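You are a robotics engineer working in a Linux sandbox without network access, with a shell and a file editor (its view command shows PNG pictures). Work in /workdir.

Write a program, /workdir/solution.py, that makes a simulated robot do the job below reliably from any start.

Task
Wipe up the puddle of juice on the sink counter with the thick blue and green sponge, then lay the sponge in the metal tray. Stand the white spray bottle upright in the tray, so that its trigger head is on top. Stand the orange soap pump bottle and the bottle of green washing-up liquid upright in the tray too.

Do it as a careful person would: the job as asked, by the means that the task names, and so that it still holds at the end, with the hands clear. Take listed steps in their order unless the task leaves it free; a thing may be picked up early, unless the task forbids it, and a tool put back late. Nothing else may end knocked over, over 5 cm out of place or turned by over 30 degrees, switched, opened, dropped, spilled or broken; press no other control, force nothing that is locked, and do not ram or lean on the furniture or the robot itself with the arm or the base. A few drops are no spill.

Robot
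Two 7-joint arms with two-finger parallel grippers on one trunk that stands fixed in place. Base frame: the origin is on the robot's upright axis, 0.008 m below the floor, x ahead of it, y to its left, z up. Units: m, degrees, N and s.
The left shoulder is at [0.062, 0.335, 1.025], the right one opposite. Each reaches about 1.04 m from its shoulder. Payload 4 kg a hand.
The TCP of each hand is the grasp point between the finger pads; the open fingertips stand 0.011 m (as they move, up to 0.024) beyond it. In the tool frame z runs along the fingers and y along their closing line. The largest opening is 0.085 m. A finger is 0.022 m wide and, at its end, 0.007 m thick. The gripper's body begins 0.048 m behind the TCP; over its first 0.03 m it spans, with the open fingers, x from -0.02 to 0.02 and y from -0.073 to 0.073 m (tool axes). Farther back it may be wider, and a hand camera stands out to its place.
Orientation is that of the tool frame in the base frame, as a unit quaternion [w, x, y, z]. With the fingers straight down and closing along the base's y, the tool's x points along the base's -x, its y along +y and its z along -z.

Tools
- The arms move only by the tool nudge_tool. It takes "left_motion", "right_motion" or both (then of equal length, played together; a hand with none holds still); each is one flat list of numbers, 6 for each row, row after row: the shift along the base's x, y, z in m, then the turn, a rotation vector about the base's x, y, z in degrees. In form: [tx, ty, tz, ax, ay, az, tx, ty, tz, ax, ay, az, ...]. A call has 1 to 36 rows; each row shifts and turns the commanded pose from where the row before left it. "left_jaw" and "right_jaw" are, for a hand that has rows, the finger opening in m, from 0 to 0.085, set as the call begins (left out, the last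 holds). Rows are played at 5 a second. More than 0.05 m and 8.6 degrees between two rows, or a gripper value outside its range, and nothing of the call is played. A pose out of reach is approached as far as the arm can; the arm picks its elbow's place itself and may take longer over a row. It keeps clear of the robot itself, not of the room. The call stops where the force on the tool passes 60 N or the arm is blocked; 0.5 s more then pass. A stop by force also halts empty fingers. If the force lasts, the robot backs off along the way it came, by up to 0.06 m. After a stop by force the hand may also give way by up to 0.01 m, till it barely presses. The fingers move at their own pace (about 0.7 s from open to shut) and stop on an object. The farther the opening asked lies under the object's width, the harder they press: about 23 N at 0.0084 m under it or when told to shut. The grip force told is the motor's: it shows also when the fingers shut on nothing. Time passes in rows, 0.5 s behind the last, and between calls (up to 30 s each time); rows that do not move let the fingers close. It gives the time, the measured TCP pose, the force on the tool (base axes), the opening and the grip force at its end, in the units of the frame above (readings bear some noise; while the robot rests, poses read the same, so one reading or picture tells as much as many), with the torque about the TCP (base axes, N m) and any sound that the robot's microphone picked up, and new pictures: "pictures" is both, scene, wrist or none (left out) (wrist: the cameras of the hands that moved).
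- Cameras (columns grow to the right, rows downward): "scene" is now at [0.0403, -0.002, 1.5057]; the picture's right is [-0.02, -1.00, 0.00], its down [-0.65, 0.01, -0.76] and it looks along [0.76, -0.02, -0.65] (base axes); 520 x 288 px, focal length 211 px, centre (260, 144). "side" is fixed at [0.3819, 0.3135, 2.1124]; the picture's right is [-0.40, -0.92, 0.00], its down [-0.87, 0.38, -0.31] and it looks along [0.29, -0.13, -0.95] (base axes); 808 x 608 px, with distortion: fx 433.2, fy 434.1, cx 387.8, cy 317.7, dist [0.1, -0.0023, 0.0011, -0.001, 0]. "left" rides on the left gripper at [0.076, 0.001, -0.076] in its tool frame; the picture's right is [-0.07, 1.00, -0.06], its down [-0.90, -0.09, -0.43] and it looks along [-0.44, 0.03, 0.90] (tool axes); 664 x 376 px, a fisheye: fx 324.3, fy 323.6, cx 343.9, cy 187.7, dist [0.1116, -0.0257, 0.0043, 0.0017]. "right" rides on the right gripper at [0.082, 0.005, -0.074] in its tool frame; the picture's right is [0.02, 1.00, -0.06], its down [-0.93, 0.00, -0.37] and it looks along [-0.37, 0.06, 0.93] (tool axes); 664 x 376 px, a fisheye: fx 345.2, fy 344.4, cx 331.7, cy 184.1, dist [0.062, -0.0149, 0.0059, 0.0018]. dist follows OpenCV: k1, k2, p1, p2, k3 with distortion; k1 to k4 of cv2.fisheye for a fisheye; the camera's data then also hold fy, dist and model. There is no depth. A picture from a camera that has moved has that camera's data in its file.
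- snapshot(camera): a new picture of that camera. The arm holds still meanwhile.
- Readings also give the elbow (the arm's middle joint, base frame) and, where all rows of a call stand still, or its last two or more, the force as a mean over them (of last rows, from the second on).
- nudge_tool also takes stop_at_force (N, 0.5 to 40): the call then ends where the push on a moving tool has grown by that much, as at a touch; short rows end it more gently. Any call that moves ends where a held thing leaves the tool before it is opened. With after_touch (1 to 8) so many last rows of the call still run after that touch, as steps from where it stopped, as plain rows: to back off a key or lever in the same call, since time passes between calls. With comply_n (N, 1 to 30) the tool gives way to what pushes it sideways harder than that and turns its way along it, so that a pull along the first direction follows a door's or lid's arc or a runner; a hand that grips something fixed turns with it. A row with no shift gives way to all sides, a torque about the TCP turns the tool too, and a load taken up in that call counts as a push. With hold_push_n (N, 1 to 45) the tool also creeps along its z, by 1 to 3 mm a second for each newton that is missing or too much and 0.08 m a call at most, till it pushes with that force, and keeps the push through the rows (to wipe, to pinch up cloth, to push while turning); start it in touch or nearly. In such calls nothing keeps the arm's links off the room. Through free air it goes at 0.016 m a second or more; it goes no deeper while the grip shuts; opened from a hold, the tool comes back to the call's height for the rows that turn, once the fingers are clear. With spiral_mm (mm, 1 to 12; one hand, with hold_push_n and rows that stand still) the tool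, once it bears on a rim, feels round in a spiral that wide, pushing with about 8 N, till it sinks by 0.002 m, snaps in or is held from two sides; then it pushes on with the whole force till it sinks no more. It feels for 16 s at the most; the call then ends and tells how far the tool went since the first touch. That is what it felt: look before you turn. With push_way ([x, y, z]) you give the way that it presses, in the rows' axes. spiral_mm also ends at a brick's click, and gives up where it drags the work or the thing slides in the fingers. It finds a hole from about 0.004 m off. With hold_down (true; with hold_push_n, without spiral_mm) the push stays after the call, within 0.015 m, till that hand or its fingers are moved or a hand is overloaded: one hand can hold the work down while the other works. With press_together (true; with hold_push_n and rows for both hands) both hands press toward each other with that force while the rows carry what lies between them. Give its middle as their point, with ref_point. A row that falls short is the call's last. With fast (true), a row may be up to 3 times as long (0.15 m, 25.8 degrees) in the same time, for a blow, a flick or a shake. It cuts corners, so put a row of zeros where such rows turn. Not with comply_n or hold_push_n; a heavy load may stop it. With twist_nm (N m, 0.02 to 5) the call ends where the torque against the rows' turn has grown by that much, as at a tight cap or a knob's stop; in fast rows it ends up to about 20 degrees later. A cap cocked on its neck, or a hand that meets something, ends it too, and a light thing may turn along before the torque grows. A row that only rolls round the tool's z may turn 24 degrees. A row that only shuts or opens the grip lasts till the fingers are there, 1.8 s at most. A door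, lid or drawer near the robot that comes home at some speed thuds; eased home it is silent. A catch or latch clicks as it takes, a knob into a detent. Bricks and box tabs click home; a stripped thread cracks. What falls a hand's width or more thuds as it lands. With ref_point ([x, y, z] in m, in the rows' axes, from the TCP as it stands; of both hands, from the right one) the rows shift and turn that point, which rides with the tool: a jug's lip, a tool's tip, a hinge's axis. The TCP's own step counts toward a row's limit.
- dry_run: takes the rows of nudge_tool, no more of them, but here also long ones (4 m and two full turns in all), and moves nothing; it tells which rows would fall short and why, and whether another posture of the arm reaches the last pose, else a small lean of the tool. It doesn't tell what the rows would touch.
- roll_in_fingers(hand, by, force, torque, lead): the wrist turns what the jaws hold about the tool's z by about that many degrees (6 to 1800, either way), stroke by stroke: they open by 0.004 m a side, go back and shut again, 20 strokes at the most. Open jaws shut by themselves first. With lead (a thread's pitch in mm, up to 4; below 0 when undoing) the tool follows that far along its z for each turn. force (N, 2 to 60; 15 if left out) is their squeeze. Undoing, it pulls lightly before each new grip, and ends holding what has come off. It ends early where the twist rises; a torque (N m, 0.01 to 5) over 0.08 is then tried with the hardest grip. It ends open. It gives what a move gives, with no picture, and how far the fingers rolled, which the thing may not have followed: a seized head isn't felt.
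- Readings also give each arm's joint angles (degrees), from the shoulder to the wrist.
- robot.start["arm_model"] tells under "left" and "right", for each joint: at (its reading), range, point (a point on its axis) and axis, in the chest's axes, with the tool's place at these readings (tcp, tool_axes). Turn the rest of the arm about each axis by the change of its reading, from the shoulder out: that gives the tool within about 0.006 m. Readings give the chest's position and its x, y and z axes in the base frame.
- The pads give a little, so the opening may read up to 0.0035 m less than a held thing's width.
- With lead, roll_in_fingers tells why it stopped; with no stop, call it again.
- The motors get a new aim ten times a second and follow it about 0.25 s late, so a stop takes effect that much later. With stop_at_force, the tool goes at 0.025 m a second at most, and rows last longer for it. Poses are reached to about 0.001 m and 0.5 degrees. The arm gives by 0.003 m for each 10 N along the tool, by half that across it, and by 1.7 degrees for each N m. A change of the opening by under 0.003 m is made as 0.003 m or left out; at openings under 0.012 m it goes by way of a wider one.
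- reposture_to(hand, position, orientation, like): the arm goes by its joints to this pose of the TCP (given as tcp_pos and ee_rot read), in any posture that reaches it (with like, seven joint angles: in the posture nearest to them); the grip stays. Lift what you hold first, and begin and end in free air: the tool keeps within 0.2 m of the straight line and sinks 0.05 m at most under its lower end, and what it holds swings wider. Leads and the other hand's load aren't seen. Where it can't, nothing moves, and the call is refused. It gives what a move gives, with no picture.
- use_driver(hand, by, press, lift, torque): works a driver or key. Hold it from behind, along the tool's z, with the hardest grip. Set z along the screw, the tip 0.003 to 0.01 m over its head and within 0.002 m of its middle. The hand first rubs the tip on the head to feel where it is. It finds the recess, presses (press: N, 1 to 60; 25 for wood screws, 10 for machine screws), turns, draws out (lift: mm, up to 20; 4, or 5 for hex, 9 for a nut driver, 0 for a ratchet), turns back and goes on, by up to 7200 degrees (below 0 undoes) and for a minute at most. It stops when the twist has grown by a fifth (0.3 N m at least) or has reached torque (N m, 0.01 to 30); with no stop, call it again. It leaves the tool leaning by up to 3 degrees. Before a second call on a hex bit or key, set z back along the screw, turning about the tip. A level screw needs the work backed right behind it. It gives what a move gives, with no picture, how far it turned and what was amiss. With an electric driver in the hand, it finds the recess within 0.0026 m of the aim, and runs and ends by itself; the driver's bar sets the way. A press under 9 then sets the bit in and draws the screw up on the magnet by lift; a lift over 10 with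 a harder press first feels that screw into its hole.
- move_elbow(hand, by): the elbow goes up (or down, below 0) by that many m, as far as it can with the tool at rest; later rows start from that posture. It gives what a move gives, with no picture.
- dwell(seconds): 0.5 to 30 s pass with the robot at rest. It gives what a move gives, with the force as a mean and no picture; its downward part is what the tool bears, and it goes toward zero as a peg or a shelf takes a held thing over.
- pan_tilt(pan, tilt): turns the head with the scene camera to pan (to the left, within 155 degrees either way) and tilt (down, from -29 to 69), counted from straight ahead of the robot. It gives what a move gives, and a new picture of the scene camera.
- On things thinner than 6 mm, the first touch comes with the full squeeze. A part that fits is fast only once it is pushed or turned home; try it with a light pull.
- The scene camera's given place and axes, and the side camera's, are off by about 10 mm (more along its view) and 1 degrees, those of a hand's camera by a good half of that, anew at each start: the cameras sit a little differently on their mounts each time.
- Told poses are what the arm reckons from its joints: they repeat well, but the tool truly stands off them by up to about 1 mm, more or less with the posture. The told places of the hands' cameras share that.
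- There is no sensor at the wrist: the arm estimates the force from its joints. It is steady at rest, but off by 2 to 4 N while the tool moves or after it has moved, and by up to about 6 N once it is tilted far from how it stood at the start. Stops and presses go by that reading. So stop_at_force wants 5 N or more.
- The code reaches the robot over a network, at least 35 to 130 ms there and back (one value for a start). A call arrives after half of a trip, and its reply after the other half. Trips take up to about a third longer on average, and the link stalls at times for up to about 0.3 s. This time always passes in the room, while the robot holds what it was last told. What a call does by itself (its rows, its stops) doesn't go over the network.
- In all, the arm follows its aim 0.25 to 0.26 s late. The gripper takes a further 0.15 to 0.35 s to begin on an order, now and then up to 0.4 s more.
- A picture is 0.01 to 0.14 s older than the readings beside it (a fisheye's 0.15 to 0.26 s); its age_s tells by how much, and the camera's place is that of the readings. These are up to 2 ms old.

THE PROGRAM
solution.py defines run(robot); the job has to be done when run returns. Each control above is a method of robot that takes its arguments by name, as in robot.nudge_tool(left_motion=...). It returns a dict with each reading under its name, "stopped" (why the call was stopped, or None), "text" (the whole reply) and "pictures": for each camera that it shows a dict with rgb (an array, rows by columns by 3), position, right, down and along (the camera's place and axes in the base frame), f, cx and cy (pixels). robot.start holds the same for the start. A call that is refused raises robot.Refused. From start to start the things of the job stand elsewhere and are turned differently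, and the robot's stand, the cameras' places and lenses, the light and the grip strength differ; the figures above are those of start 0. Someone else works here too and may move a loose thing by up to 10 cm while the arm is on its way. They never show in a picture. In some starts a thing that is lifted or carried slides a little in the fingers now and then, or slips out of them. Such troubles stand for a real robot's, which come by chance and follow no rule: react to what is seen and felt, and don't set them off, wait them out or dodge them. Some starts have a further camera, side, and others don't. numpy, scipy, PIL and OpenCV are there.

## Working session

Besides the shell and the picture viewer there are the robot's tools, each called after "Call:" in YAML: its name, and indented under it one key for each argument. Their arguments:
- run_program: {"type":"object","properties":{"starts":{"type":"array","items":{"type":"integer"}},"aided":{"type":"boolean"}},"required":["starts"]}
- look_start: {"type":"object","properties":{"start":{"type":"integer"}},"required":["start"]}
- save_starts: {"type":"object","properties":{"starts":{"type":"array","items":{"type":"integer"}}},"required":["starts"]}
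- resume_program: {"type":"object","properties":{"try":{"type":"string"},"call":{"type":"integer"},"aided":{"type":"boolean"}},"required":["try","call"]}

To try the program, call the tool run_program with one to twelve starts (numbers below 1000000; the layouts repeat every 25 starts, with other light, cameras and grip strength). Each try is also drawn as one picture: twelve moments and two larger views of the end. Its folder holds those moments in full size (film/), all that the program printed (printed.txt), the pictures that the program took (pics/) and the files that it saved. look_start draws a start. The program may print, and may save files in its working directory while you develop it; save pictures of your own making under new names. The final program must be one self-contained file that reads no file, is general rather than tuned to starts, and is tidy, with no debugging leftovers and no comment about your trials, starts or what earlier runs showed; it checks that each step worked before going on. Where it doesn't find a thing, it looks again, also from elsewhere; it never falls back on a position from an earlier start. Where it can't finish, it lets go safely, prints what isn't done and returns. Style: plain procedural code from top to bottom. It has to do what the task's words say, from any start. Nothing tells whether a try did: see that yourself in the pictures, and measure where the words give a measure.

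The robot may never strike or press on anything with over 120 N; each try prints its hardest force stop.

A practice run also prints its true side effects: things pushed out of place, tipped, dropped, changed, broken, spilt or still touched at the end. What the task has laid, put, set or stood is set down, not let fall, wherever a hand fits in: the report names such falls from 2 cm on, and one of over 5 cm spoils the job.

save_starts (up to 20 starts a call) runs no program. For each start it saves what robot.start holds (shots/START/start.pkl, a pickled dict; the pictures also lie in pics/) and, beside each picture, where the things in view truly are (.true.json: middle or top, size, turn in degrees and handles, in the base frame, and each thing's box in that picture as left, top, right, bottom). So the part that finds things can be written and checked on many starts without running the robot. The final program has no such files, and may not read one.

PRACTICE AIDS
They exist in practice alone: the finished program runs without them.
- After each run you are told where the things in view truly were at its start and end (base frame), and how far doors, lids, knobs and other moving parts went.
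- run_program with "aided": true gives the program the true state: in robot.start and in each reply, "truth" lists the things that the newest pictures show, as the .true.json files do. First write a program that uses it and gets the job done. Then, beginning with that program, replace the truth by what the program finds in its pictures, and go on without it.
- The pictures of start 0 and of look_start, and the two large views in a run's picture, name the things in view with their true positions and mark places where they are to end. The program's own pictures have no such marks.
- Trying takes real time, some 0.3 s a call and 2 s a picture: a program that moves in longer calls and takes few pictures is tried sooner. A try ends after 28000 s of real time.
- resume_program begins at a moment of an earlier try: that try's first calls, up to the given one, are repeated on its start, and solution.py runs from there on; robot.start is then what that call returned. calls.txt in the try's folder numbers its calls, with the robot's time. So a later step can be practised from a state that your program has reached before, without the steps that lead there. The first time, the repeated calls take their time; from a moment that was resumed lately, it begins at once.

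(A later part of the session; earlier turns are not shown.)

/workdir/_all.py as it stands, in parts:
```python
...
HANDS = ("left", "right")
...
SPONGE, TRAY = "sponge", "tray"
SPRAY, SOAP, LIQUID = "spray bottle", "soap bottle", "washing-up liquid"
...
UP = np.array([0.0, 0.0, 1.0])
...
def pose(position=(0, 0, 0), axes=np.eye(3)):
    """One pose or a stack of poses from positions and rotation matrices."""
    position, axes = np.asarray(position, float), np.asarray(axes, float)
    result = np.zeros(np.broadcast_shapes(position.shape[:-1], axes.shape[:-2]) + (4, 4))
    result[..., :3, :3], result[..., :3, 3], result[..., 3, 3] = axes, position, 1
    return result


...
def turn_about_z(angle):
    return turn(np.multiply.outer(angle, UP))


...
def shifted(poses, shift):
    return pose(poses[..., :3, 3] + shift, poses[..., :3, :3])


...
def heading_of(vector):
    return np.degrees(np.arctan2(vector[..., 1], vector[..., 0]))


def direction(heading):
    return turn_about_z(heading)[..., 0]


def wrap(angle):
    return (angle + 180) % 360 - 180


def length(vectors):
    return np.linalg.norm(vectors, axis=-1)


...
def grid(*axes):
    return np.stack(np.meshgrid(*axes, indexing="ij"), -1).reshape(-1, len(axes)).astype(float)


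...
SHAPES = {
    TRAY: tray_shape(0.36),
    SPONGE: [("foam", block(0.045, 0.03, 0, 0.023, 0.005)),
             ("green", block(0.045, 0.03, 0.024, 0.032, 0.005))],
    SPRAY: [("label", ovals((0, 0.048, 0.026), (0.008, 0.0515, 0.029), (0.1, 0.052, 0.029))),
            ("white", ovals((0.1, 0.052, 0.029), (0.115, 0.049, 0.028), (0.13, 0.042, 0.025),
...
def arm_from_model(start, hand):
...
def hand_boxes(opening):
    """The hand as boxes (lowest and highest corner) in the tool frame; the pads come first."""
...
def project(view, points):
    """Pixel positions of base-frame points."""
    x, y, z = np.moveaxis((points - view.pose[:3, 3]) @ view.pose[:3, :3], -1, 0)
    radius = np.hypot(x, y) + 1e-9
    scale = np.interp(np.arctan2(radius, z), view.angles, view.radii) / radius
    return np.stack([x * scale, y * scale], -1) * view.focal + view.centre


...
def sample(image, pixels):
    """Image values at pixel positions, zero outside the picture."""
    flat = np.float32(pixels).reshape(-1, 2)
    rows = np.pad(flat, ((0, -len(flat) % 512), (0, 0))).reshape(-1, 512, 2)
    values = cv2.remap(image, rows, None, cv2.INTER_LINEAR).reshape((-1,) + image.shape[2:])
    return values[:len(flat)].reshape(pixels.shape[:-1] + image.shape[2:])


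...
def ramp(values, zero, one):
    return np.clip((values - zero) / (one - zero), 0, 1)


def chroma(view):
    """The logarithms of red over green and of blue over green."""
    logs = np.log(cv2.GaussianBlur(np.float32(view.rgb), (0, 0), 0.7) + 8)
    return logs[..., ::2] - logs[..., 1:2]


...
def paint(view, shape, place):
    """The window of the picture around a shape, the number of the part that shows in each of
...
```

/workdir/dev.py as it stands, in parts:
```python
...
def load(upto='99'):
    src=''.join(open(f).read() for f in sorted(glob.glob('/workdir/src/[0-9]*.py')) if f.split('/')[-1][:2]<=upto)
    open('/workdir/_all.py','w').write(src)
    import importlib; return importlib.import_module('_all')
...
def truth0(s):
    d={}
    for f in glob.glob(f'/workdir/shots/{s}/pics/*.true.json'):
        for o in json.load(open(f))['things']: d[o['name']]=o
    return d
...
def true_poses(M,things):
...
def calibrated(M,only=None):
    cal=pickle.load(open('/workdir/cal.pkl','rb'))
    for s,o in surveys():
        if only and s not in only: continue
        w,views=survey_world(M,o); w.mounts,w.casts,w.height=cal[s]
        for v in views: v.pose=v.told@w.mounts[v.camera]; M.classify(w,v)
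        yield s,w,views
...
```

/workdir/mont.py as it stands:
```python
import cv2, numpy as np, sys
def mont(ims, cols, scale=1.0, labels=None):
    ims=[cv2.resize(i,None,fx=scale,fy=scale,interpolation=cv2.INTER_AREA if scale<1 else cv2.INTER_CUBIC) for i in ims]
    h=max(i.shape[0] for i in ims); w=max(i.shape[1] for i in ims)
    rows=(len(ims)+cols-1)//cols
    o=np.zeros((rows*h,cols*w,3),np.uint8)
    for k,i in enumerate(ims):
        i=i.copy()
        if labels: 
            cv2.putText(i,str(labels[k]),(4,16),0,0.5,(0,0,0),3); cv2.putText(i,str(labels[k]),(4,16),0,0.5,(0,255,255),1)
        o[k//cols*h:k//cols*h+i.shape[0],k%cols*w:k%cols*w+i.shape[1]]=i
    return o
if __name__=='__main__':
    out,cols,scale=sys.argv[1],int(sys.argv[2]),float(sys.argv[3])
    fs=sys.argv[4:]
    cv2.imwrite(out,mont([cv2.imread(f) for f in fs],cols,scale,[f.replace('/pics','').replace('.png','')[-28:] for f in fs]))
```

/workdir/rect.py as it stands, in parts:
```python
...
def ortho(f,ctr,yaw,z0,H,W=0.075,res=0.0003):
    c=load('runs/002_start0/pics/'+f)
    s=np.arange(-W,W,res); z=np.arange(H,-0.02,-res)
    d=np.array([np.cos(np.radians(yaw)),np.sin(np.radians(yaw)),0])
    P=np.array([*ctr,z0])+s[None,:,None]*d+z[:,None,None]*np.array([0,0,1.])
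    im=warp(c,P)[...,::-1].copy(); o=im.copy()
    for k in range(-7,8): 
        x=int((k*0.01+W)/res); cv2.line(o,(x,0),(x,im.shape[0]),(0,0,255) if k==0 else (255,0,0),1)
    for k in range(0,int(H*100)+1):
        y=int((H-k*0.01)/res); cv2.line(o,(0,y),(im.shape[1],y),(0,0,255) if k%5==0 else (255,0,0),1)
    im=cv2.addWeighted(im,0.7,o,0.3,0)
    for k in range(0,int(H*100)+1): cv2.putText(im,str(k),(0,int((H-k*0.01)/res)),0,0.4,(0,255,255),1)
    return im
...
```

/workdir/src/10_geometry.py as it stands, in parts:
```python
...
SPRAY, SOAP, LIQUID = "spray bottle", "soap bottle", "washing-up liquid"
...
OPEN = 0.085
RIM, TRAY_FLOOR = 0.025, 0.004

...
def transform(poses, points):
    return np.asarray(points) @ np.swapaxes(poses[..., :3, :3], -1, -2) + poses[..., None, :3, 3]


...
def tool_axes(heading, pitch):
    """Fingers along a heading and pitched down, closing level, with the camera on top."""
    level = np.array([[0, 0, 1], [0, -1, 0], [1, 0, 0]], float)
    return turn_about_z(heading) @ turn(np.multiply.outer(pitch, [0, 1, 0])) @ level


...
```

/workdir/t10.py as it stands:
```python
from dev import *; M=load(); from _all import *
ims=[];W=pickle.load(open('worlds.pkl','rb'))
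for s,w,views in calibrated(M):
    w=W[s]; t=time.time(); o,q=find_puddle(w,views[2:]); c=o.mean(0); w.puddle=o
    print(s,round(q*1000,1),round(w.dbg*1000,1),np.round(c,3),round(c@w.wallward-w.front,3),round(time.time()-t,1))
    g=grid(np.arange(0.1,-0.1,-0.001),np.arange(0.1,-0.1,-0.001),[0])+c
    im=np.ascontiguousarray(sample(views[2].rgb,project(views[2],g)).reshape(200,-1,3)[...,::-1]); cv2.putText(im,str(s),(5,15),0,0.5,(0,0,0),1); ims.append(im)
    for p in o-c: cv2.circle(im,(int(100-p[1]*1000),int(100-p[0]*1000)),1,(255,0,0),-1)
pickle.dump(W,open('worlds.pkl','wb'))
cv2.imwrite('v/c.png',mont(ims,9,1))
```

View /workdir/v/c.png

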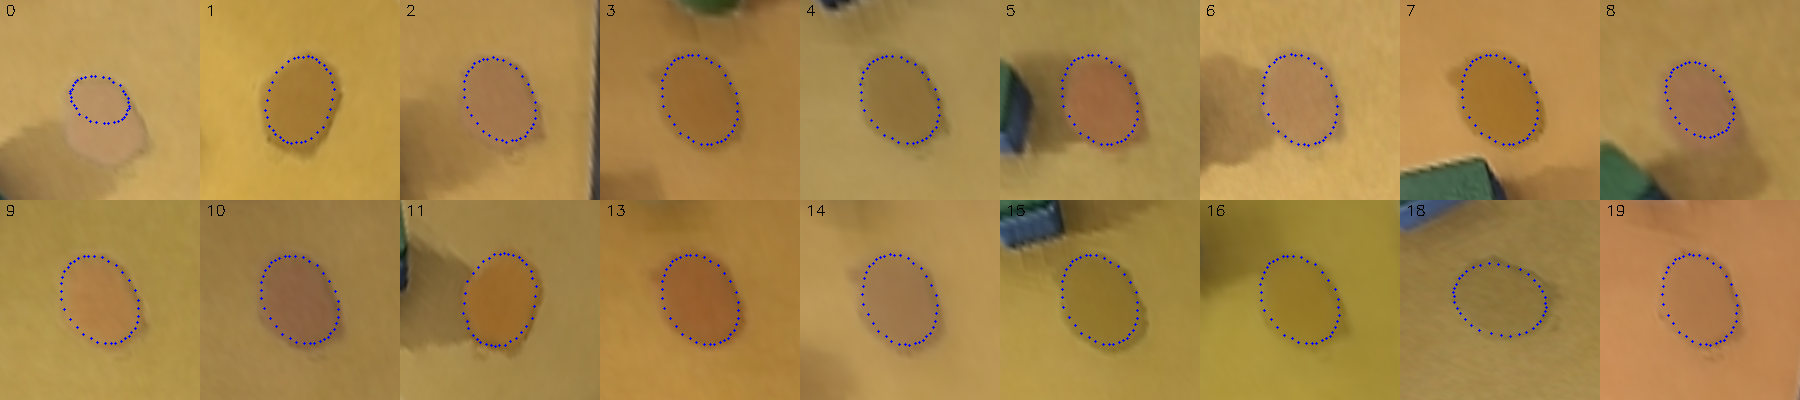

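```bash
cd /workdir && cat > src/45_puddle.py <<'EOF'


# ---------------------------------------------------------------- finding the puddle

def bare_counter(world, views, points):
    """A top view of a 2 mm grid on the counter, without the robot and the things. Juice absorbs
    green light, so it gives the slopes of green and of green over red, and the bends of green."""
    derivatives = weights = 0
    for view in views:
        shown = ~view.hidden & (cv2.blur(view.colours["warm"] + view.colours["blue"], (5, 5)) > 0.5)
        for name, place in world.things.items():
            painted = paint(view, world.shapes[name], place)
            if painted:
                shown[painted[0]] &= painted[1] == 0
        pixels = project(view, points)
        weight = cv2.erode(np.float32(sample(np.float32(shown), pixels) > 0.99), np.ones((9, 9), np.uint8))
        weight *= (view.focal[0] / 300 / length(points - view.pose[:3, 3])) ** 2
        red, green, _ = np.moveaxis(np.log(sample(np.float32(view.rgb), pixels) + 20), -1, 0)
        layers = [(green, (1, 0)), (green, (0, 1)), (green - red, (1, 0)), (green - red, (0, 1)),
                  (green, (2, 0)), (green, (1, 1)), (green, (0, 2))]
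        derivatives = derivatives + weight * [ndimage.gaussian_filter(layer, 1.4, order) for layer, order in layers]
        weights = weights + weight
    return np.split(derivatives / (weights + 1e-9), [2, 4]), weights > 0


def find_puddle(world, views):
    """The oval on the tiles along which a sharp, dark rim is most distinct, and how distinct it is."""
    xs, ys = np.arange(world.front, world.back, 0.002), np.arange(-1.1, 1.1, 0.002)
    points = (grid(xs, ys, [world.height]) @ turn_about_z(heading_of(world.wallward)).T).reshape(len(xs), -1, 3)
    slopes, tints, bends = (part / (ndimage.uniform_filter(np.linalg.norm(part, axis=0), 15) + 0.002)
                            for part in bare_counter(world, views, points)[0])
    normals = direction(np.arange(0, 360, 10))[:, :2]

    def along(factors, layers):
        return np.float32(np.clip(np.tensordot(factors, layers, 1), -1, 1))

    rims = [along([x * x, 2 * x * y, y * y], bends) + along([x, y], tints)
            + np.roll(along([x, y], slopes), (-round(1.5 * x), -round(1.5 * y)), (0, 1)) / 2 for x, y in normals]
    outline, best = None, -np.inf
    allm = -1
    for radius, heading in grid(np.arange(13, 27, 1.5), np.arange(0, 180, 30)):
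        oval = turn_about_z(heading)[:2, :2] * (radius * 1.15, radius / 1.15)
        offsets = np.int32(np.round(normals @ oval / length(normals @ oval)[:, None] @ oval.T))
        arcs = np.array([np.roll(rim, -offset, (0, 1)) for rim, offset in zip(rims, offsets)])
        arcs = arcs.reshape((9, -1) + arcs.shape[1:]).mean(1) / 2.5
        scores = (arcs.mean(0) - 0.5 * arcs.std(0)) * np.sqrt(radius / 20)
        allm = np.maximum(allm, scores)
        if scores.max() > best:
            middle = np.unravel_index(np.argmax(scores), scores.shape)
            outline, best = points[tuple(np.clip(middle + offsets, 0, np.array(scores.shape) - 1).T)], scores.max()
    allm[max(middle[0]-30,0):middle[0]+30, max(middle[1]-30,0):middle[1]+30] = 0; world.dbg = allm.max()
    return outline, best
EOF
python3 t10.py
```

```text
0 561.1 388.0 [0.61  0.381 0.928] 0.148 1.7
1 918.8 393.7 [ 0.712 -0.184  0.911] 0.144 1.7
2 699.9 340.8 [0.637 0.331 0.925] 0.144 1.6
3 867.5 383.7 [0.635 0.347 0.926] 0.148 1.6
4 886.0 334.9 [0.636 0.395 0.914] 0.146 1.7
5 742.1 298.7 [0.644 0.329 0.911] 0.146 1.5
6 723.1 365.1 [0.607 0.136 0.917] 0.144 1.6
7 895.4 333.9 [0.649 0.33  0.91 ] 0.15 1.6
8 651.4 352.2 [0.604 0.403 0.93 ] 0.15 1.7
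9 746.1 338.0 [0.613 0.395 0.919] 0.146 1.7
10 896.3 359.3 [0.621 0.355 0.914] 0.148 1.8
11 684.4 327.5 [ 0.731 -0.163  0.914] 0.144 1.9
13 880.1 348.5 [0.612 0.344 0.927] 0.144 2.1
14 904.9 329.8 [0.689 0.39  0.912] 0.148 2.0
15 891.6 318.4 [0.628 0.269 0.916] 0.15 1.9
16 793.7 368.4 [0.626 0.405 0.917] 0.146 2.0
18 561.2 355.4 [0.233 0.664 0.919] 0.144 1.9
19 758.7 339.2 [0.674 0.389 0.921] 0.146 2.1
```

```bash
cd /workdir && cat > src/50_room.py <<'EOF'


# ---------------------------------------------------------------- room to move

def filled(shape, spacing=0.01):
    """Points that fill a shape."""
    shares = np.linspace(0, 1, 15)[:, None, None, None]
    points = np.concatenate([(part + shares * (part[:, None] - part)).reshape(-1, 3) for _, part in shape])
    return points[np.unique(np.round(points / spacing) @ [1, 1e3, 1e6], return_index=True)[1]]


def gaps(boxes, poses, points):
    """For each pose of some boxes, their distance to the nearest point, up to ROOM."""
    local = transform(np.linalg.inv(poses), points)
    near = ((local > boxes.min((0, 1)) - ROOM) & (local < boxes.max((0, 1)) + ROOM)).all(-1)
    local = local[near][:, None]
    distances = length(np.maximum(np.maximum(boxes[:, 0] - local, local - boxes[:, 1]), 0)).min(1)
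    result = np.full(len(poses), ROOM)
    np.minimum.at(result, np.nonzero(near)[0], distances)
    return result
EOF
sed -i 's/^RIM, TRAY_FLOOR = 0.025, 0.004/RIM, TRAY_FLOOR = 0.025, 0.004\nROOM = 0.05/' src/10_geometry.py
cat > t11.py <<'EOF'
from dev import *; M=load(); from _all import *
np.set_printoptions(linewidth=200)
def table(name,parts,h,width,opening,pitches,depth=0.005,x=0,off=0):
    pts=filled([SHAPES[name][i] for i in parts],0.003); print(name,h,opening)
    az=np.arange(0,181,15)+off; print('   ',az-off)
    for p in pitches:
        ax=tool_axes(az,np.full(len(az),p)); g=np.full(len(az),1.0)
        for o,back in[(width,0),((width+opening)/2,0),(opening,0),(opening,0.015),(opening,0.03)]:
            g=np.minimum(g,gaps(hand_boxes(o),pose((x,0,h)-(depth+back)*ax[...,2],ax),pts))
        print(p,np.int32(g*1000))
table(SOAP,[4],0.13,0.026,0.08,[10,20,30,40,50,60,75,90],off=-127)
table(SOAP,[4],0.13,0.026,0.08,[10,20,30,40],off=-127,depth=0.011)
table(SPRAY,[5,6,7,8,9],0.198,0.03,0.08,[0,10,20,30,40])
table(SPRAY,[5,6,7,8,9],0.217,0.032,0.08,[0,10,20,30,40,60,75,90],depth=0.012)
table(SPRAY,[5,6,7,8,9],0.198,0.03,0.044,[0,10,20,30,40],depth=0.012)
table(SPRAY,[5,6,7,8,9],0.215,0.032,0.044,[0,10,20,30,40],depth=0.012)
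table(SPRAY,[5,6,7,8,9],0.253,0.045,0.08,[10,20,30,40,50,60,75,90],depth=0.005)
EOF
python3 t11.py; ls runs/002_start0/pics/*.png | tr '\n' ' ' | sed 's#runs/002_start0/pics/##g'
```

```text
soap bottle 0.13 0.08
    [  0  15  30  45  60  75  90 105 120 135 150 165 180]
10 [21 20 20 20 19 18 16 12 10  8  8  8 11]
20 [17 16 16 16 15 14 11  7  4  3  3  4  5]
30 [13 13 13 12 11  9  8  3  0  0  0  0  0]
40 [11 11 11  9  8  6  4  0  0  0  0  0  0]
50 [9 9 8 6 4 2 0 0 0 0 0 0 0]
60 [9 8 6 3 0 0 0 0 0 0 0 0 0]
75 [9 6 2 0 0 0 0 0 0 0 1 4 5]
90 [9 4 0 0 0 0 0 0 0 0 0 4 9]
soap bottle 0.13 0.08
    [  0  15  30  45  60  75  90 105 120 135 150 165 180]
10 [24 24 24 23 22 22 20 14 10  8  7  7 12]
20 [20 19 19 19 18 17 14  9  4  2  1  1  9]
30 [15 15 14 14 13 12  9  3  0  0  0  1  5]
40 [11 11 11 10  9  6  4  0  0  0  0  2  3]
spray bottle 0.198 0.08
    [  0  15  30  45  60  75  90 105 120 135 150 165 180]
0 [9 9 8 4 0 0 0 0 0 0 0 0 7]
10 [5 3 3 3 0 0 0 0 0 0 0 0 0]
20 [3 1 0 0 0 0 0 0 0 0 0 0 0]
30 [0 0 0 0 0 0 0 0 0 0 0 0 0]
40 [0 0 0 0 0 0 0 0 0 0 0 0 0]
spray bottle 0.217 0.08
    [  0  15  30  45  60  75  90 105 120 135 150 165 180]
0 [4 0 0 0 0 0 0 0 0 0 0 0 7]
10 [4 0 0 0 0 0 0 0 0 0 0 0 4]
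20 [3 0 0 0 0 0 0 0 0 0 0 0 0]
30 [4 0 0 0 0 0 0 0 0 0 0 0 0]
40 [4 0 0 0 0 0 0 0 0 0 0 0 0]
60 [4 0 0 0 0 0 0 0 0 0 0 0 0]
75 [4 0 0 0 0 0 0 0 0 0 0 0 0]
90 [4 0 0 0 0 0 0 0 0 0 0 0 3]
spray bottle 0.198 0.044
    [  0  15  30  45  60  75  90 105 120 135 150 165 180]
0 [9 9 9 9 5 1 0 0 0 0 0 0 7]
10 [4 3 3 3 4 1 0 0 0 0 0 0 4]
20 [2 0 0 0 0 0 0 0 0 0 0 0 0]
30 [2 0 0 0 0 0 0 0 0 0 0 0 0]
40 [0 0 0 0 0 0 0 0 0 0 0 0 0]
spray bottle 0.215 0.044
    [  0  15  30  45  60  75  90 105 120 135 150 165 180]
0 [4 0 0 0 0 1 0 0 0 0 0 0 8]
10 [4 0 0 0 0 0 0 0 0 0 0 0 5]
20 [3 0 0 0 0 0 0 0 0 0 0 0 0]
30 [4 0 0 0 0 0 0 0 0 0 0 0 0]
40 [4 0 0 0 0 0 0 0 0 0 0 0 0]
spray bottle 0.253 0.08
    [  0  15  30  45  60  75  90 105 120 135 150 165 180]
10 [10  1  0  0  0  0  0  0  0  0  0  0  0]
20 [10  1  0  0  0  0  0  0  0  0  0  0  0]
30 [10  1  0  0  0  0  0  0  0  0  0  0  0]
40 [10  2  0  0  0  0  0  0  0  0  0  0  3]
50 [10  2  0  0  0  0  0  0  0  0  0  0 10]
60 [10  3  0  0  0  0  0  0  0  0  0  1 10]
75 [10  5  0  0  0  0  0  0  0  0  0  3 10]
90 [10  6  1  0  0  0  0  0  0  0  1  6 10]
000_left.png 000_right.png 000_scene.png 000_side.png 005_scene.png 006_scene.png 007_scene.png 008_scene.png 009_scene.png 010_scene.png 011_left.png 012_right.png 014_right.png 015_right.png 016_right.png 018_right.png 019_right.png 021_right.png 022_right.png 023_right.png 026_left.png 027_left.png 028_left.png 030_left.png 031_left.png 032_left.png 034_left.png 035_left.png 036_left.png 039_left.png 040_left.png 042_left.png 
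```

```bash
cd /workdir && cat >> src/50_room.py <<'EOF'


def strain(arm, poses):
    """How awkward tool poses are for an arm with its elbow up; infinite if out of reach."""
    reach = poses[..., :3, 3] - arm.hand * poses[..., :3, 2] - arm.shoulder
    span = length(reach)
    line = reach / span[..., None]
    rise = UP - line * line[..., 2:]
    part = (span ** 2 + arm.fore ** 2 - arm.upper ** 2) / (2 * span * arm.fore)
    forearm = line * part[..., None] - rise * (np.sqrt(np.maximum(1 - part ** 2, 0)) / length(rise))[..., None]
    bend = np.degrees(np.arccos(np.clip(np.sum(forearm * poses[..., :3, 2], -1), -1, 1)))
    slack = arm.upper + arm.fore - span
    cost = ramp(slack, 0.09, 0.006) ** 2 + ramp(span, 0.42, 0.27) ** 2 + ramp(bend, 65, 112) ** 2
    return np.where((slack > 0.006) & (span > 0.27) & (bend < 112), cost, np.inf)
EOF
cat > t12.py <<'EOF'
from dev import *; M=load(); from _all import *
np.set_printoptions(linewidth=200,precision=2,suppress=True)
for s in range(20):
    st=pickle.load(open(f'shots/{s}/start.pkl','rb')); T=true_poses(M,truth0(s)); line=f'{s:2d}'
    arms={h:arm_from_model(st,h) for h in HANDS}
    v=T[SPRAY][:3,3]-arms['right'].shoulder; line+=' D %.2f rel %4.0f'%(length(v[:2]),wrap(heading_of(T[SPRAY][:3,0])-heading_of(v)))
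    for h in HANDS:
      for hh,azs,ps in((0.253,[0],range(10,91,10)),(0.253,[180],range(50,91,10)),(0.198,range(-45,46,15),[5])):
        a=grid(azs,ps); g=T[SPRAY]@pose((0,0,hh),tool_axes(a[:,0],a[:,1])); c=np.maximum(strain(arms[h],g),strain(arms[h],shifted(g,UP*0.045))); i=c.argmin()
        line+=' | %4.2f %3d %2d'%(c[i],*a[i]) if np.isfinite(c[i]) else ' |            '
    line+='  '+' '.join('%s %.2f/%.2f'%(n[:2],*[length((T[n][:3,3]-arms[h].shoulder)[:2]) for h in HANDS]) for n in(SOAP,LIQUID,SPONGE,TRAY))
    print(line)
EOF
python3 t12.py
```

```text
 0 D 0.66 rel   96 |             |             |             |             |             | 0.07 -45  5  so 0.91/0.99 wa 0.91/1.14 sp 0.49/0.96 tr 0.72/0.65
 1 D 0.31 rel -132 |             |             |             | 0.67   0 90 | 0.27 180 60 |              so 1.10/0.76 wa 1.21/0.81 sp 0.74/0.78 tr 0.83/0.44
 2 D 0.45 rel  118 |             |             |             | 1.15   0 90 | 0.33 180 50 | 0.70 -45  5  so 1.00/0.87 wa 0.93/1.00 sp 0.54/0.96 tr 0.65/0.74
 3 D 0.58 rel  -32 |             |             | 0.82   0  5 | 0.00   0 20 |             | 0.08   0  5  so 0.89/1.01 wa 0.69/0.96 sp 0.50/0.98 tr 0.67/0.61
 4 D 0.55 rel  154 |             |             |             |             | 0.00 180 50 |              so 0.75/0.89 wa 0.87/0.99 sp 0.72/1.05 tr 0.62/0.65
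 5 D 0.70 rel    4 |             |             |             | 0.00   0 10 |             | 0.00 -30  5  so 0.96/1.02 wa 0.75/1.03 sp 0.58/0.96 tr 0.73/0.69
 6 D 0.67 rel -100 |             |             |             |             |             | 0.10  45  5  so 1.09/0.82 wa 0.98/0.94 sp 0.52/0.81 tr 0.78/0.58
 7 D 0.62 rel  119 |             |             |             |             | 0.76 180 50 | 0.57 -45  5  so 1.04/0.94 wa 0.89/1.09 sp 0.47/0.84 tr 0.72/0.64
 8 D 0.60 rel   71 |             |             |             | 0.49   0 20 |             | 0.03 -30  5  so 0.94/0.93 wa 0.87/1.10 sp 0.45/0.92 tr 0.62/0.73
 9 D 0.66 rel  -94 |             |             | 0.07  45  5 |             |             | 0.05  45  5  so 0.97/0.93 wa 0.74/1.03 sp 0.74/1.13 tr 0.68/0.63
10 D 0.48 rel  142 |             |             |             |             | 0.02 180 50 |              so 0.98/1.03 wa 0.79/1.01 sp 0.74/1.07 tr 0.73/0.64
11 D 0.38 rel   35 |             |             | 0.86 -45  5 | 0.03   0 40 | 0.74 180 90 | 0.63  30  5  so 1.28/0.76 wa 1.15/0.81 sp 0.78/0.77 tr 0.84/0.46
12 D 0.54 rel  -87 |             |             | 0.09  45  5 |             |             | 0.11  45  5  so 0.96/0.90 wa 0.77/0.99 sp 0.55/0.94 tr 0.79/0.64
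13 D 0.63 rel  157 |             |             |             |             | 0.00 180 50 |              so 0.90/1.08 wa 0.70/1.00 sp 0.72/1.10 tr 0.75/0.62
14 D 0.48 rel  -47 |             |             | 0.72  15  5 | 0.04   0 30 |             | 0.27   0  5  so 1.00/0.87 wa 0.79/1.11 sp 0.59/1.06 tr 0.74/0.74
15 D 0.58 rel   -1 |             |             | 0.67 -45  5 | 0.00   0 30 |             | 0.06  45  5  so 0.90/0.99 wa 0.78/0.96 sp 0.67/0.95 tr 0.79/0.70
16 D 0.78 rel  135 |             |             |             |             |             |              so 0.98/1.01 wa 0.88/1.13 sp 0.65/1.08 tr 0.70/0.78
17 D 0.66 rel   74 |             |             |             | 0.84   0 10 |             | 0.00 -45  5  so 0.94/0.89 wa 0.75/1.04 sp 0.48/0.97 tr 0.58/0.74
18 D 0.83 rel  177 |             |             |             |             |             |              so 0.57/1.10 wa 0.74/1.26 sp 0.50/1.10 tr 0.48/0.86
19 D 0.46 rel  113 |             |             |             |             | 0.43 180 50 | 0.56 -45  5  so 0.87/1.02 wa 0.90/1.11 sp 0.77/1.08 tr 0.60/0.73
```

```bash
cd /workdir && python3 -c "
from dev import *
for s in range(20):
    t=truth0(s)
    for n in ('spray bottle trigger','hand soap pump'):
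        if n in t and s<12: print(s,n,{a:b for a,b in t[n].items() if a not in('name','box')},t['spray bottle']['foot_top_z'],t['hand soap bottle']['yaw'])
" | head -12
sed -i '/^table/d' t11.py; cat >> t11.py <<'EOF'
table(SPRAY,[5,6,7,8,9],0.187,0.034,0.07,[0,10,20,30],depth=0.01)
table(SPRAY,[5,6,7,8,9],0.183,0.038,0.07,[0,10,20,30],depth=0.01)
EOF
python3 t11.py; python3 mont.py v/d.png 3 0.9 runs/002_start0/pics/{014,016,018,019,021,023}_right.png
```

```text
1 spray bottle trigger {'centre': [0.195, -0.583, 1.137], 'handles': [[0.188, -0.582, 1.132]], 'moves': 'turns', 'axis': [-0.14, -0.99, 0.0], 'pivot': [0.199, -0.583, 1.16], 'now': -0.0, 'shut_open': [0.0, 20.0]} [0.912, 1.181] 99.0
2 spray bottle trigger {'centre': [0.491, -0.293, 1.151], 'handles': [[0.488, -0.287, 1.145]], 'moves': 'turns', 'axis': [-0.88, -0.47, 0.0], 'pivot': [0.493, -0.297, 1.173], 'now': -0.0, 'shut_open': [0.0, 20.0]} [0.925, 1.195] -112.0
4 spray bottle trigger {'centre': [0.573, -0.326, 1.143], 'handles': [[0.567, -0.323, 1.138]], 'moves': 'turns', 'axis': [-0.47, -0.89, 0.0], 'pivot': [0.577, -0.328, 1.166], 'now': -0.0, 'shut_open': [0.0, 20.0]} [0.918, 1.188] 103.0
7 spray bottle trigger {'centre': [0.662, -0.385, 1.137], 'handles': [[0.66, -0.378, 1.132]], 'moves': 'turns', 'axis': [-0.94, -0.35, 0.0], 'pivot': [0.664, -0.389, 1.16], 'now': -0.0, 'shut_open': [0.0, 20.0]} [0.912, 1.182] 88.0
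8 spray bottle trigger {'centre': [0.656, -0.189, 1.153], 'handles': [[0.657, -0.182, 1.147]], 'moves': 'turns', 'axis': [-0.99, 0.15, 0.0], 'pivot': [0.655, -0.193, 1.175], 'now': -0.0, 'shut_open': [0.0, 20.0]} [0.927, 1.197] 123.0
10 spray bottle trigger {'centre': [0.496, -0.449, 1.142], 'handles': [[0.492, -0.443, 1.136]], 'moves': 'turns', 'axis': [-0.83, -0.56, 0.0], 'pivot': [0.498, -0.452, 1.164], 'now': -0.0, 'shut_open': [0.0, 20.0]} [0.916, 1.186] 76.0
11 spray bottle trigger {'centre': [0.279, -0.679, 1.141], 'handles': [[0.285, -0.682, 1.135]], 'moves': 'turns', 'axis': [0.43, 0.9, 0.0], 'pivot': [0.275, -0.678, 1.163], 'now': -0.0, 'shut_open': [0.0, 20.0]} [0.915, 1.185] -95.0
spray bottle 0.187 0.07
    [  0  15  30  45  60  75  90 105 120 135 150 165 180]
0 [21 19 14 10  5  5  5  5  0  0  0  0  9]
10 [14 14 14 10  6  5  3  1  0  0  0  0  0]
20 [9 7 7 7 7 4 1 0 0 0 0 0 0]
30 [0 0 0 2 2 3 0 0 0 0 0 0 0]
spray bottle 0.183 0.07
    [  0  15  30  45  60  75  90 105 120 135 150 165 180]
0 [25 21 16 12  9  9  9  8  0  0  0  1 11]
10 [19 18 17 13 10  9  7  4  0  0  0  0  0]
20 [13 11 11 11 11  8  5  0  0  0  0  0  0]
30 [2 2 2 4 5 7 2 0 0 0 0 0 0]
```

View /workdir/v/d.png

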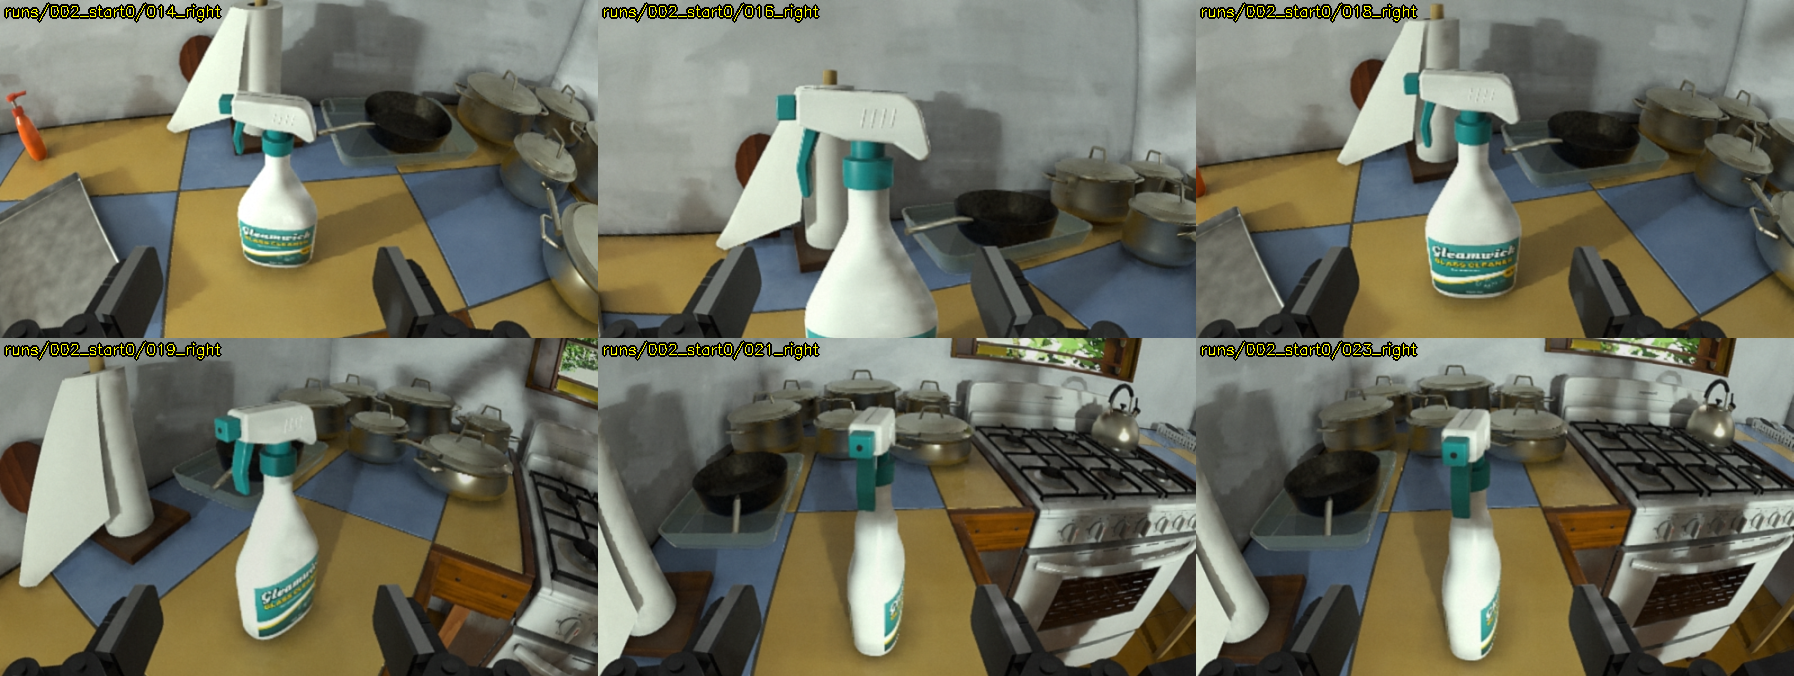

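```bash
cd /workdir && cat > t13.py <<'EOF'
from dev import *; M=load(); from _all import *
np.set_printoptions(linewidth=200,precision=2,suppress=True)
W=pickle.load(open('worlds.pkl','rb'))
for s,w,views in calibrated(M):
    w=W[s]; line=f'{s:2d}'
    for v in views[2:4]:
        c=chroma(v)-w.casts[v.camera]
        for n,k in((TRAY,2),(SPRAY,2)):
            p=paint(v,w.shapes[n],w.things[n])
            if p: m=(p[1]==k)&~v.hidden[p[0]]; line+=' %s %+.2f %+.2f %3d'%(n[:2],*np.median(c[p[0]][m],0),np.median(v.rgb[p[0]][m].max(1))) if m.any() else ''
        m=(v.colours['blue']>0.5)&~v.hidden; line+=' blue %+.2f %+.2f |'%tuple(np.median(c[m],0))
    print(line)
EOF
python3 t13.py
```

```text
 0 tr +0.00 -0.01 124 sp -0.00 -0.03 254 blue -0.17 +0.18 | tr +0.02 -0.03 132 sp +0.01 -0.01 237 blue -0.15 +0.21 |
 1 tr +0.00 -0.05 106 sp -0.01 +0.03 255 blue -0.16 +0.18 | tr +0.01 -0.06 141 sp +0.00 -0.05 131 blue -0.16 +0.19 |
 2 tr +0.00 -0.04 105 sp -0.01 -0.03 242 blue -0.12 +0.18 | tr +0.01 -0.05 140 sp +0.00 -0.02 168 blue -0.14 +0.18 |
 3 tr +0.00 -0.01  95 sp -0.02 -0.00 217 blue -0.17 +0.19 | tr +0.01 -0.03 131 sp +0.01 -0.02 165 blue -0.13 +0.20 |
 4 tr +0.02 -0.01  96 sp -0.01 -0.05 239 blue -0.13 +0.18 | tr +0.02 -0.03 134 sp +0.00 -0.00 166 blue -0.14 +0.19 |
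 5 tr -0.00 -0.01  92 sp -0.02 -0.01 231 blue -0.12 +0.18 | tr +0.02 -0.02 119 sp +0.01 -0.01 229 blue -0.13 +0.23 |
 6 tr +0.01 -0.02 117 sp -0.02 -0.06 255 blue -0.14 +0.18 | tr +0.01 -0.04 111 sp -0.01 +0.06 221 blue -0.14 +0.20 |
 7 tr +0.01 -0.02 114 sp -0.06 -0.04 243 blue -0.13 +0.18 | tr +0.01 -0.02 128 sp +0.00 -0.01 167 blue -0.13 +0.18 |
 8 tr +0.01 -0.03  98 sp -0.02 -0.01 236 blue -0.16 +0.17 | tr +0.01 -0.04 116 sp -0.01 +0.00 183 blue -0.14 +0.21 |
 9 tr +0.01 -0.02  98 sp -0.01 -0.01 214 blue -0.14 +0.18 | tr +0.01 -0.03 123 sp -0.01 -0.01 210 blue -0.14 +0.22 |
10 tr +0.00 -0.01  84 sp -0.02 -0.01 235 blue -0.14 +0.18 | tr +0.01 -0.03 107 sp +0.02 -0.01 146 blue -0.14 +0.22 |
11 tr +0.02 -0.01  85 sp -0.02 -0.02 252 blue -0.14 +0.18 | tr +0.01 -0.03 152 sp +0.02 -0.01 197 blue -0.13 +0.19 |
13 tr -0.00 -0.02 103 sp -0.04 -0.02 249 blue -0.12 +0.20 | tr +0.01 -0.02 112 sp +0.00 -0.02 147 blue -0.13 +0.21 |
14 tr +0.02 -0.01 106 sp -0.05 -0.03 255 blue -0.11 +0.19 | tr +0.01 -0.02 117 sp -0.02 -0.01 223 blue -0.14 +0.22 |
15 tr +0.01 -0.01  94 sp -0.01 +0.01 242 blue -0.15 +0.21 | tr +0.01 -0.02 126 sp +0.02 -0.02 163 blue -0.14 +0.20 |
16 tr +0.02 -0.02  91 sp -0.00 -0.00 205 blue -0.15 +0.23 | tr +0.01 -0.02 127 sp -0.00 -0.00 159 blue -0.15 +0.20 |
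18 tr +0.00 -0.01  85 sp -0.02 +0.01 229 blue -0.12 +0.19 | tr +0.02 -0.01 100 sp -0.00 -0.01 176 blue -0.13 +0.16 |
19 tr +0.01 -0.03 113 sp -0.08 -0.02 252 blue -0.14 +0.16 | tr +0.00 -0.06 122 sp -0.01 -0.02 152 blue -0.15 +0.21 |
```

```bash
cd /workdir && df -h . | tail -1; du -sh runs; head -c 1500 runs/003_start0/calls.txt; ls runs/003_start0; python3 -c "
import pickle
o=pickle.load(open('runs/006_start5/survey.pkl','rb')) if __import__('os').path.exists('runs/006_start5') else pickle.load(open('runs/005_start5/survey.pkl','rb'))
r=o[2]; print({k:v for k,v in r.items() if k not in('pictures','text','truth')}); print({k:v for k,v in r['pictures']['left'].items() if k!='rgb'}); print(r.get('truth'))"
```

```text
/dev/vda        252G  1.8G   80G   3% /
290M	runs
1 7.2 s reposture_to
2 13.2 s reposture_to
3 15.2 s nudge_tool
4 16.4 s nudge_tool
5 17.7 s nudge_tool
6 18.7 s nudge_tool
7 20.5 s nudge_tool
8 22.0 s nudge_tool
9 23.1 s dwell
10 23.1 s snapshot
11 24.5 s nudge_tool
12 25.9 s nudge_tool
13 26.0 s snapshot
14 27.0 s nudge_tool
15 28.9 s nudge_tool
16 30.7 s nudge_tool
17 32.2 s nudge_tool
18 36.6 s nudge_tool
19 37.6 s nudge_tool
20 39.4 s nudge_tool
21 42.2 s nudge_tool
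22 43.2 s nudge_tool
23 44.8 s nudge_tool
24 46.1 s nudge_tool
25 47.6 s nudge_tool
26 53.5 s reposture_to
27 55.7 s reposture_to
28 57.8 s nudge_tool
29 59.8 s nudge_tool
30 61.8 s nudge_tool
31 63.0 s nudge_tool
32 65.2 s nudge_tool
33 65.9 s nudge_tool
34 67.1 s nudge_tool
35 69.1 s nudge_tool
36 70.3 s nudge_tool
37 72.2 s nudge_tool
38 80.1 s reposture_to
39 82.4 s nudge_tool
40 83.6 s nudge_tool
41 85.0 s nudge_tool
42 86.1 s nudge_tool
43 88.2 s nudge_tool
44 89.2 s nudge_tool
45 90.7 s nudge_tool
46 92.1 s nudge_tool
47 93.4 s nudge_tool
48 96.1 s nudge_tool
49 98.3 s nudge_tool
50 100.2 s nudge_tool
51 102.2 s nudge_tool
52 103.4 s nudge_tool
53 106.2 s nudge_tool
54 107.4 s nudge_tool
55 109.0 s nudge_tool
56 110.3 s nudge_tool
57 111.5 s nudge_tool
58 115.0 s nudge_tool
59 115.1 s snapshot
calls.txt
film
film.png
pics
printed.txt
solution.py
{'stopped': None, 'clock': 15.9, 'left_tcp_pos': [0.3857, 0.4821, 1.4503], 'left_ee_rot': [0.023, 0.89, -0.037, 0.453], 'left_force': [-1.8, -0.1, -0.6], 'left_moment': [0.27, -0.26, -0.01], 'left_width': 0.0851, 'left_grip_force': 0.0, 'left_joint angles': [-12.4, -12.1, 33.7, 61.6, -33.7, 90.4, 40.3], 'left_elbow': [-0.024, 0.318, 1.4369], 'right_tcp_pos': [0.3861, -0.4827, 1.45], 'right_ee_rot': [-0.022, 0.89, 0.039, 0.454], 'right_force': [0.5, 0.3, -1.7], 'right_moment': [-0.19, -0.18, -0.14], 'right_width': 0.0851, 'right_grip_force': 0.0, 'right_joint angles': [-3.4, -13.6, 37.7, 61.8, -29.2, 88.7, 37.9], 'right_elbow': [-0.035, -0.3308, 1.4348], "left joints allow a turn about the tool's z of": [190.0, -220.0], "right joints allow a turn about the tool's z of": [220.0, -190.0], 'chest position': [-0.0, 0.0, 1.0247], 'chest axes': [[1.0, 0.0, 0.0], [0.0, 1.0, 0.0], [0.0, 0.0, 1.0]], 'head pan, tilt': [0.0, 40.1]}
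{'position': array([0.3726, 0.4817, 1.5584]), 'right': array([-0.1037, -0.9942, -0.0307]), 'down': array([-0.8466,  0.1045, -0.5219]), 'along': array([ 0.5221, -0.0282, -0.8524]), 'f': 332.0, 'cx': 326.2, 'cy': 176.7, 'fy': 331.3, 'dist': array([ 0.1028, -0.0113,  0.0061,  0.    ]), 'model': 'fisheye', 'age_s': 0.197}
[{'name': 'sponge', 'centre': [0.627, 0.445, 0.929], 'corners': [[0.649, 0.396, 0.915], [0.664, 0.484, 0.915], [0.605, 0.494, 0.929], [0.59, 0.406, 0.941]], 'top_z': 0.944}, {'name': 'baking tray', 'centre': [0.691, -0.042, 0.926], 'size': [0.382, 0.276, 0.027], 'yaw': -152.0, 'tilt': 0, 'foot_top_z': [0.912, 0.94]}, {'name': 'spray bottle', 'centre': [0.73, -0.549, 1.047], 'size': [0.111, 0.058, 0.27], 'yaw': 166.0, 'tilt': 0, 'foot_top_z': [0.912, 1.182]}, {'name': 'hand soap bottle', 'centre': [0.986, 0.096, 0.981], 'size': [0.066, 0.045, 0.138], 'yaw': 170.0, 'tilt': 0, 'foot_top_z': [0.912, 1.05]}, {'name': 'washing-up liquid bottle', 'centre': [0.814, 0.367, 1.014], 'size': [0.088, 0.053, 0.203], 'yaw': -92.0, 'tilt': 0, 'foot_top_z': [0.912, 1.115]}]
```

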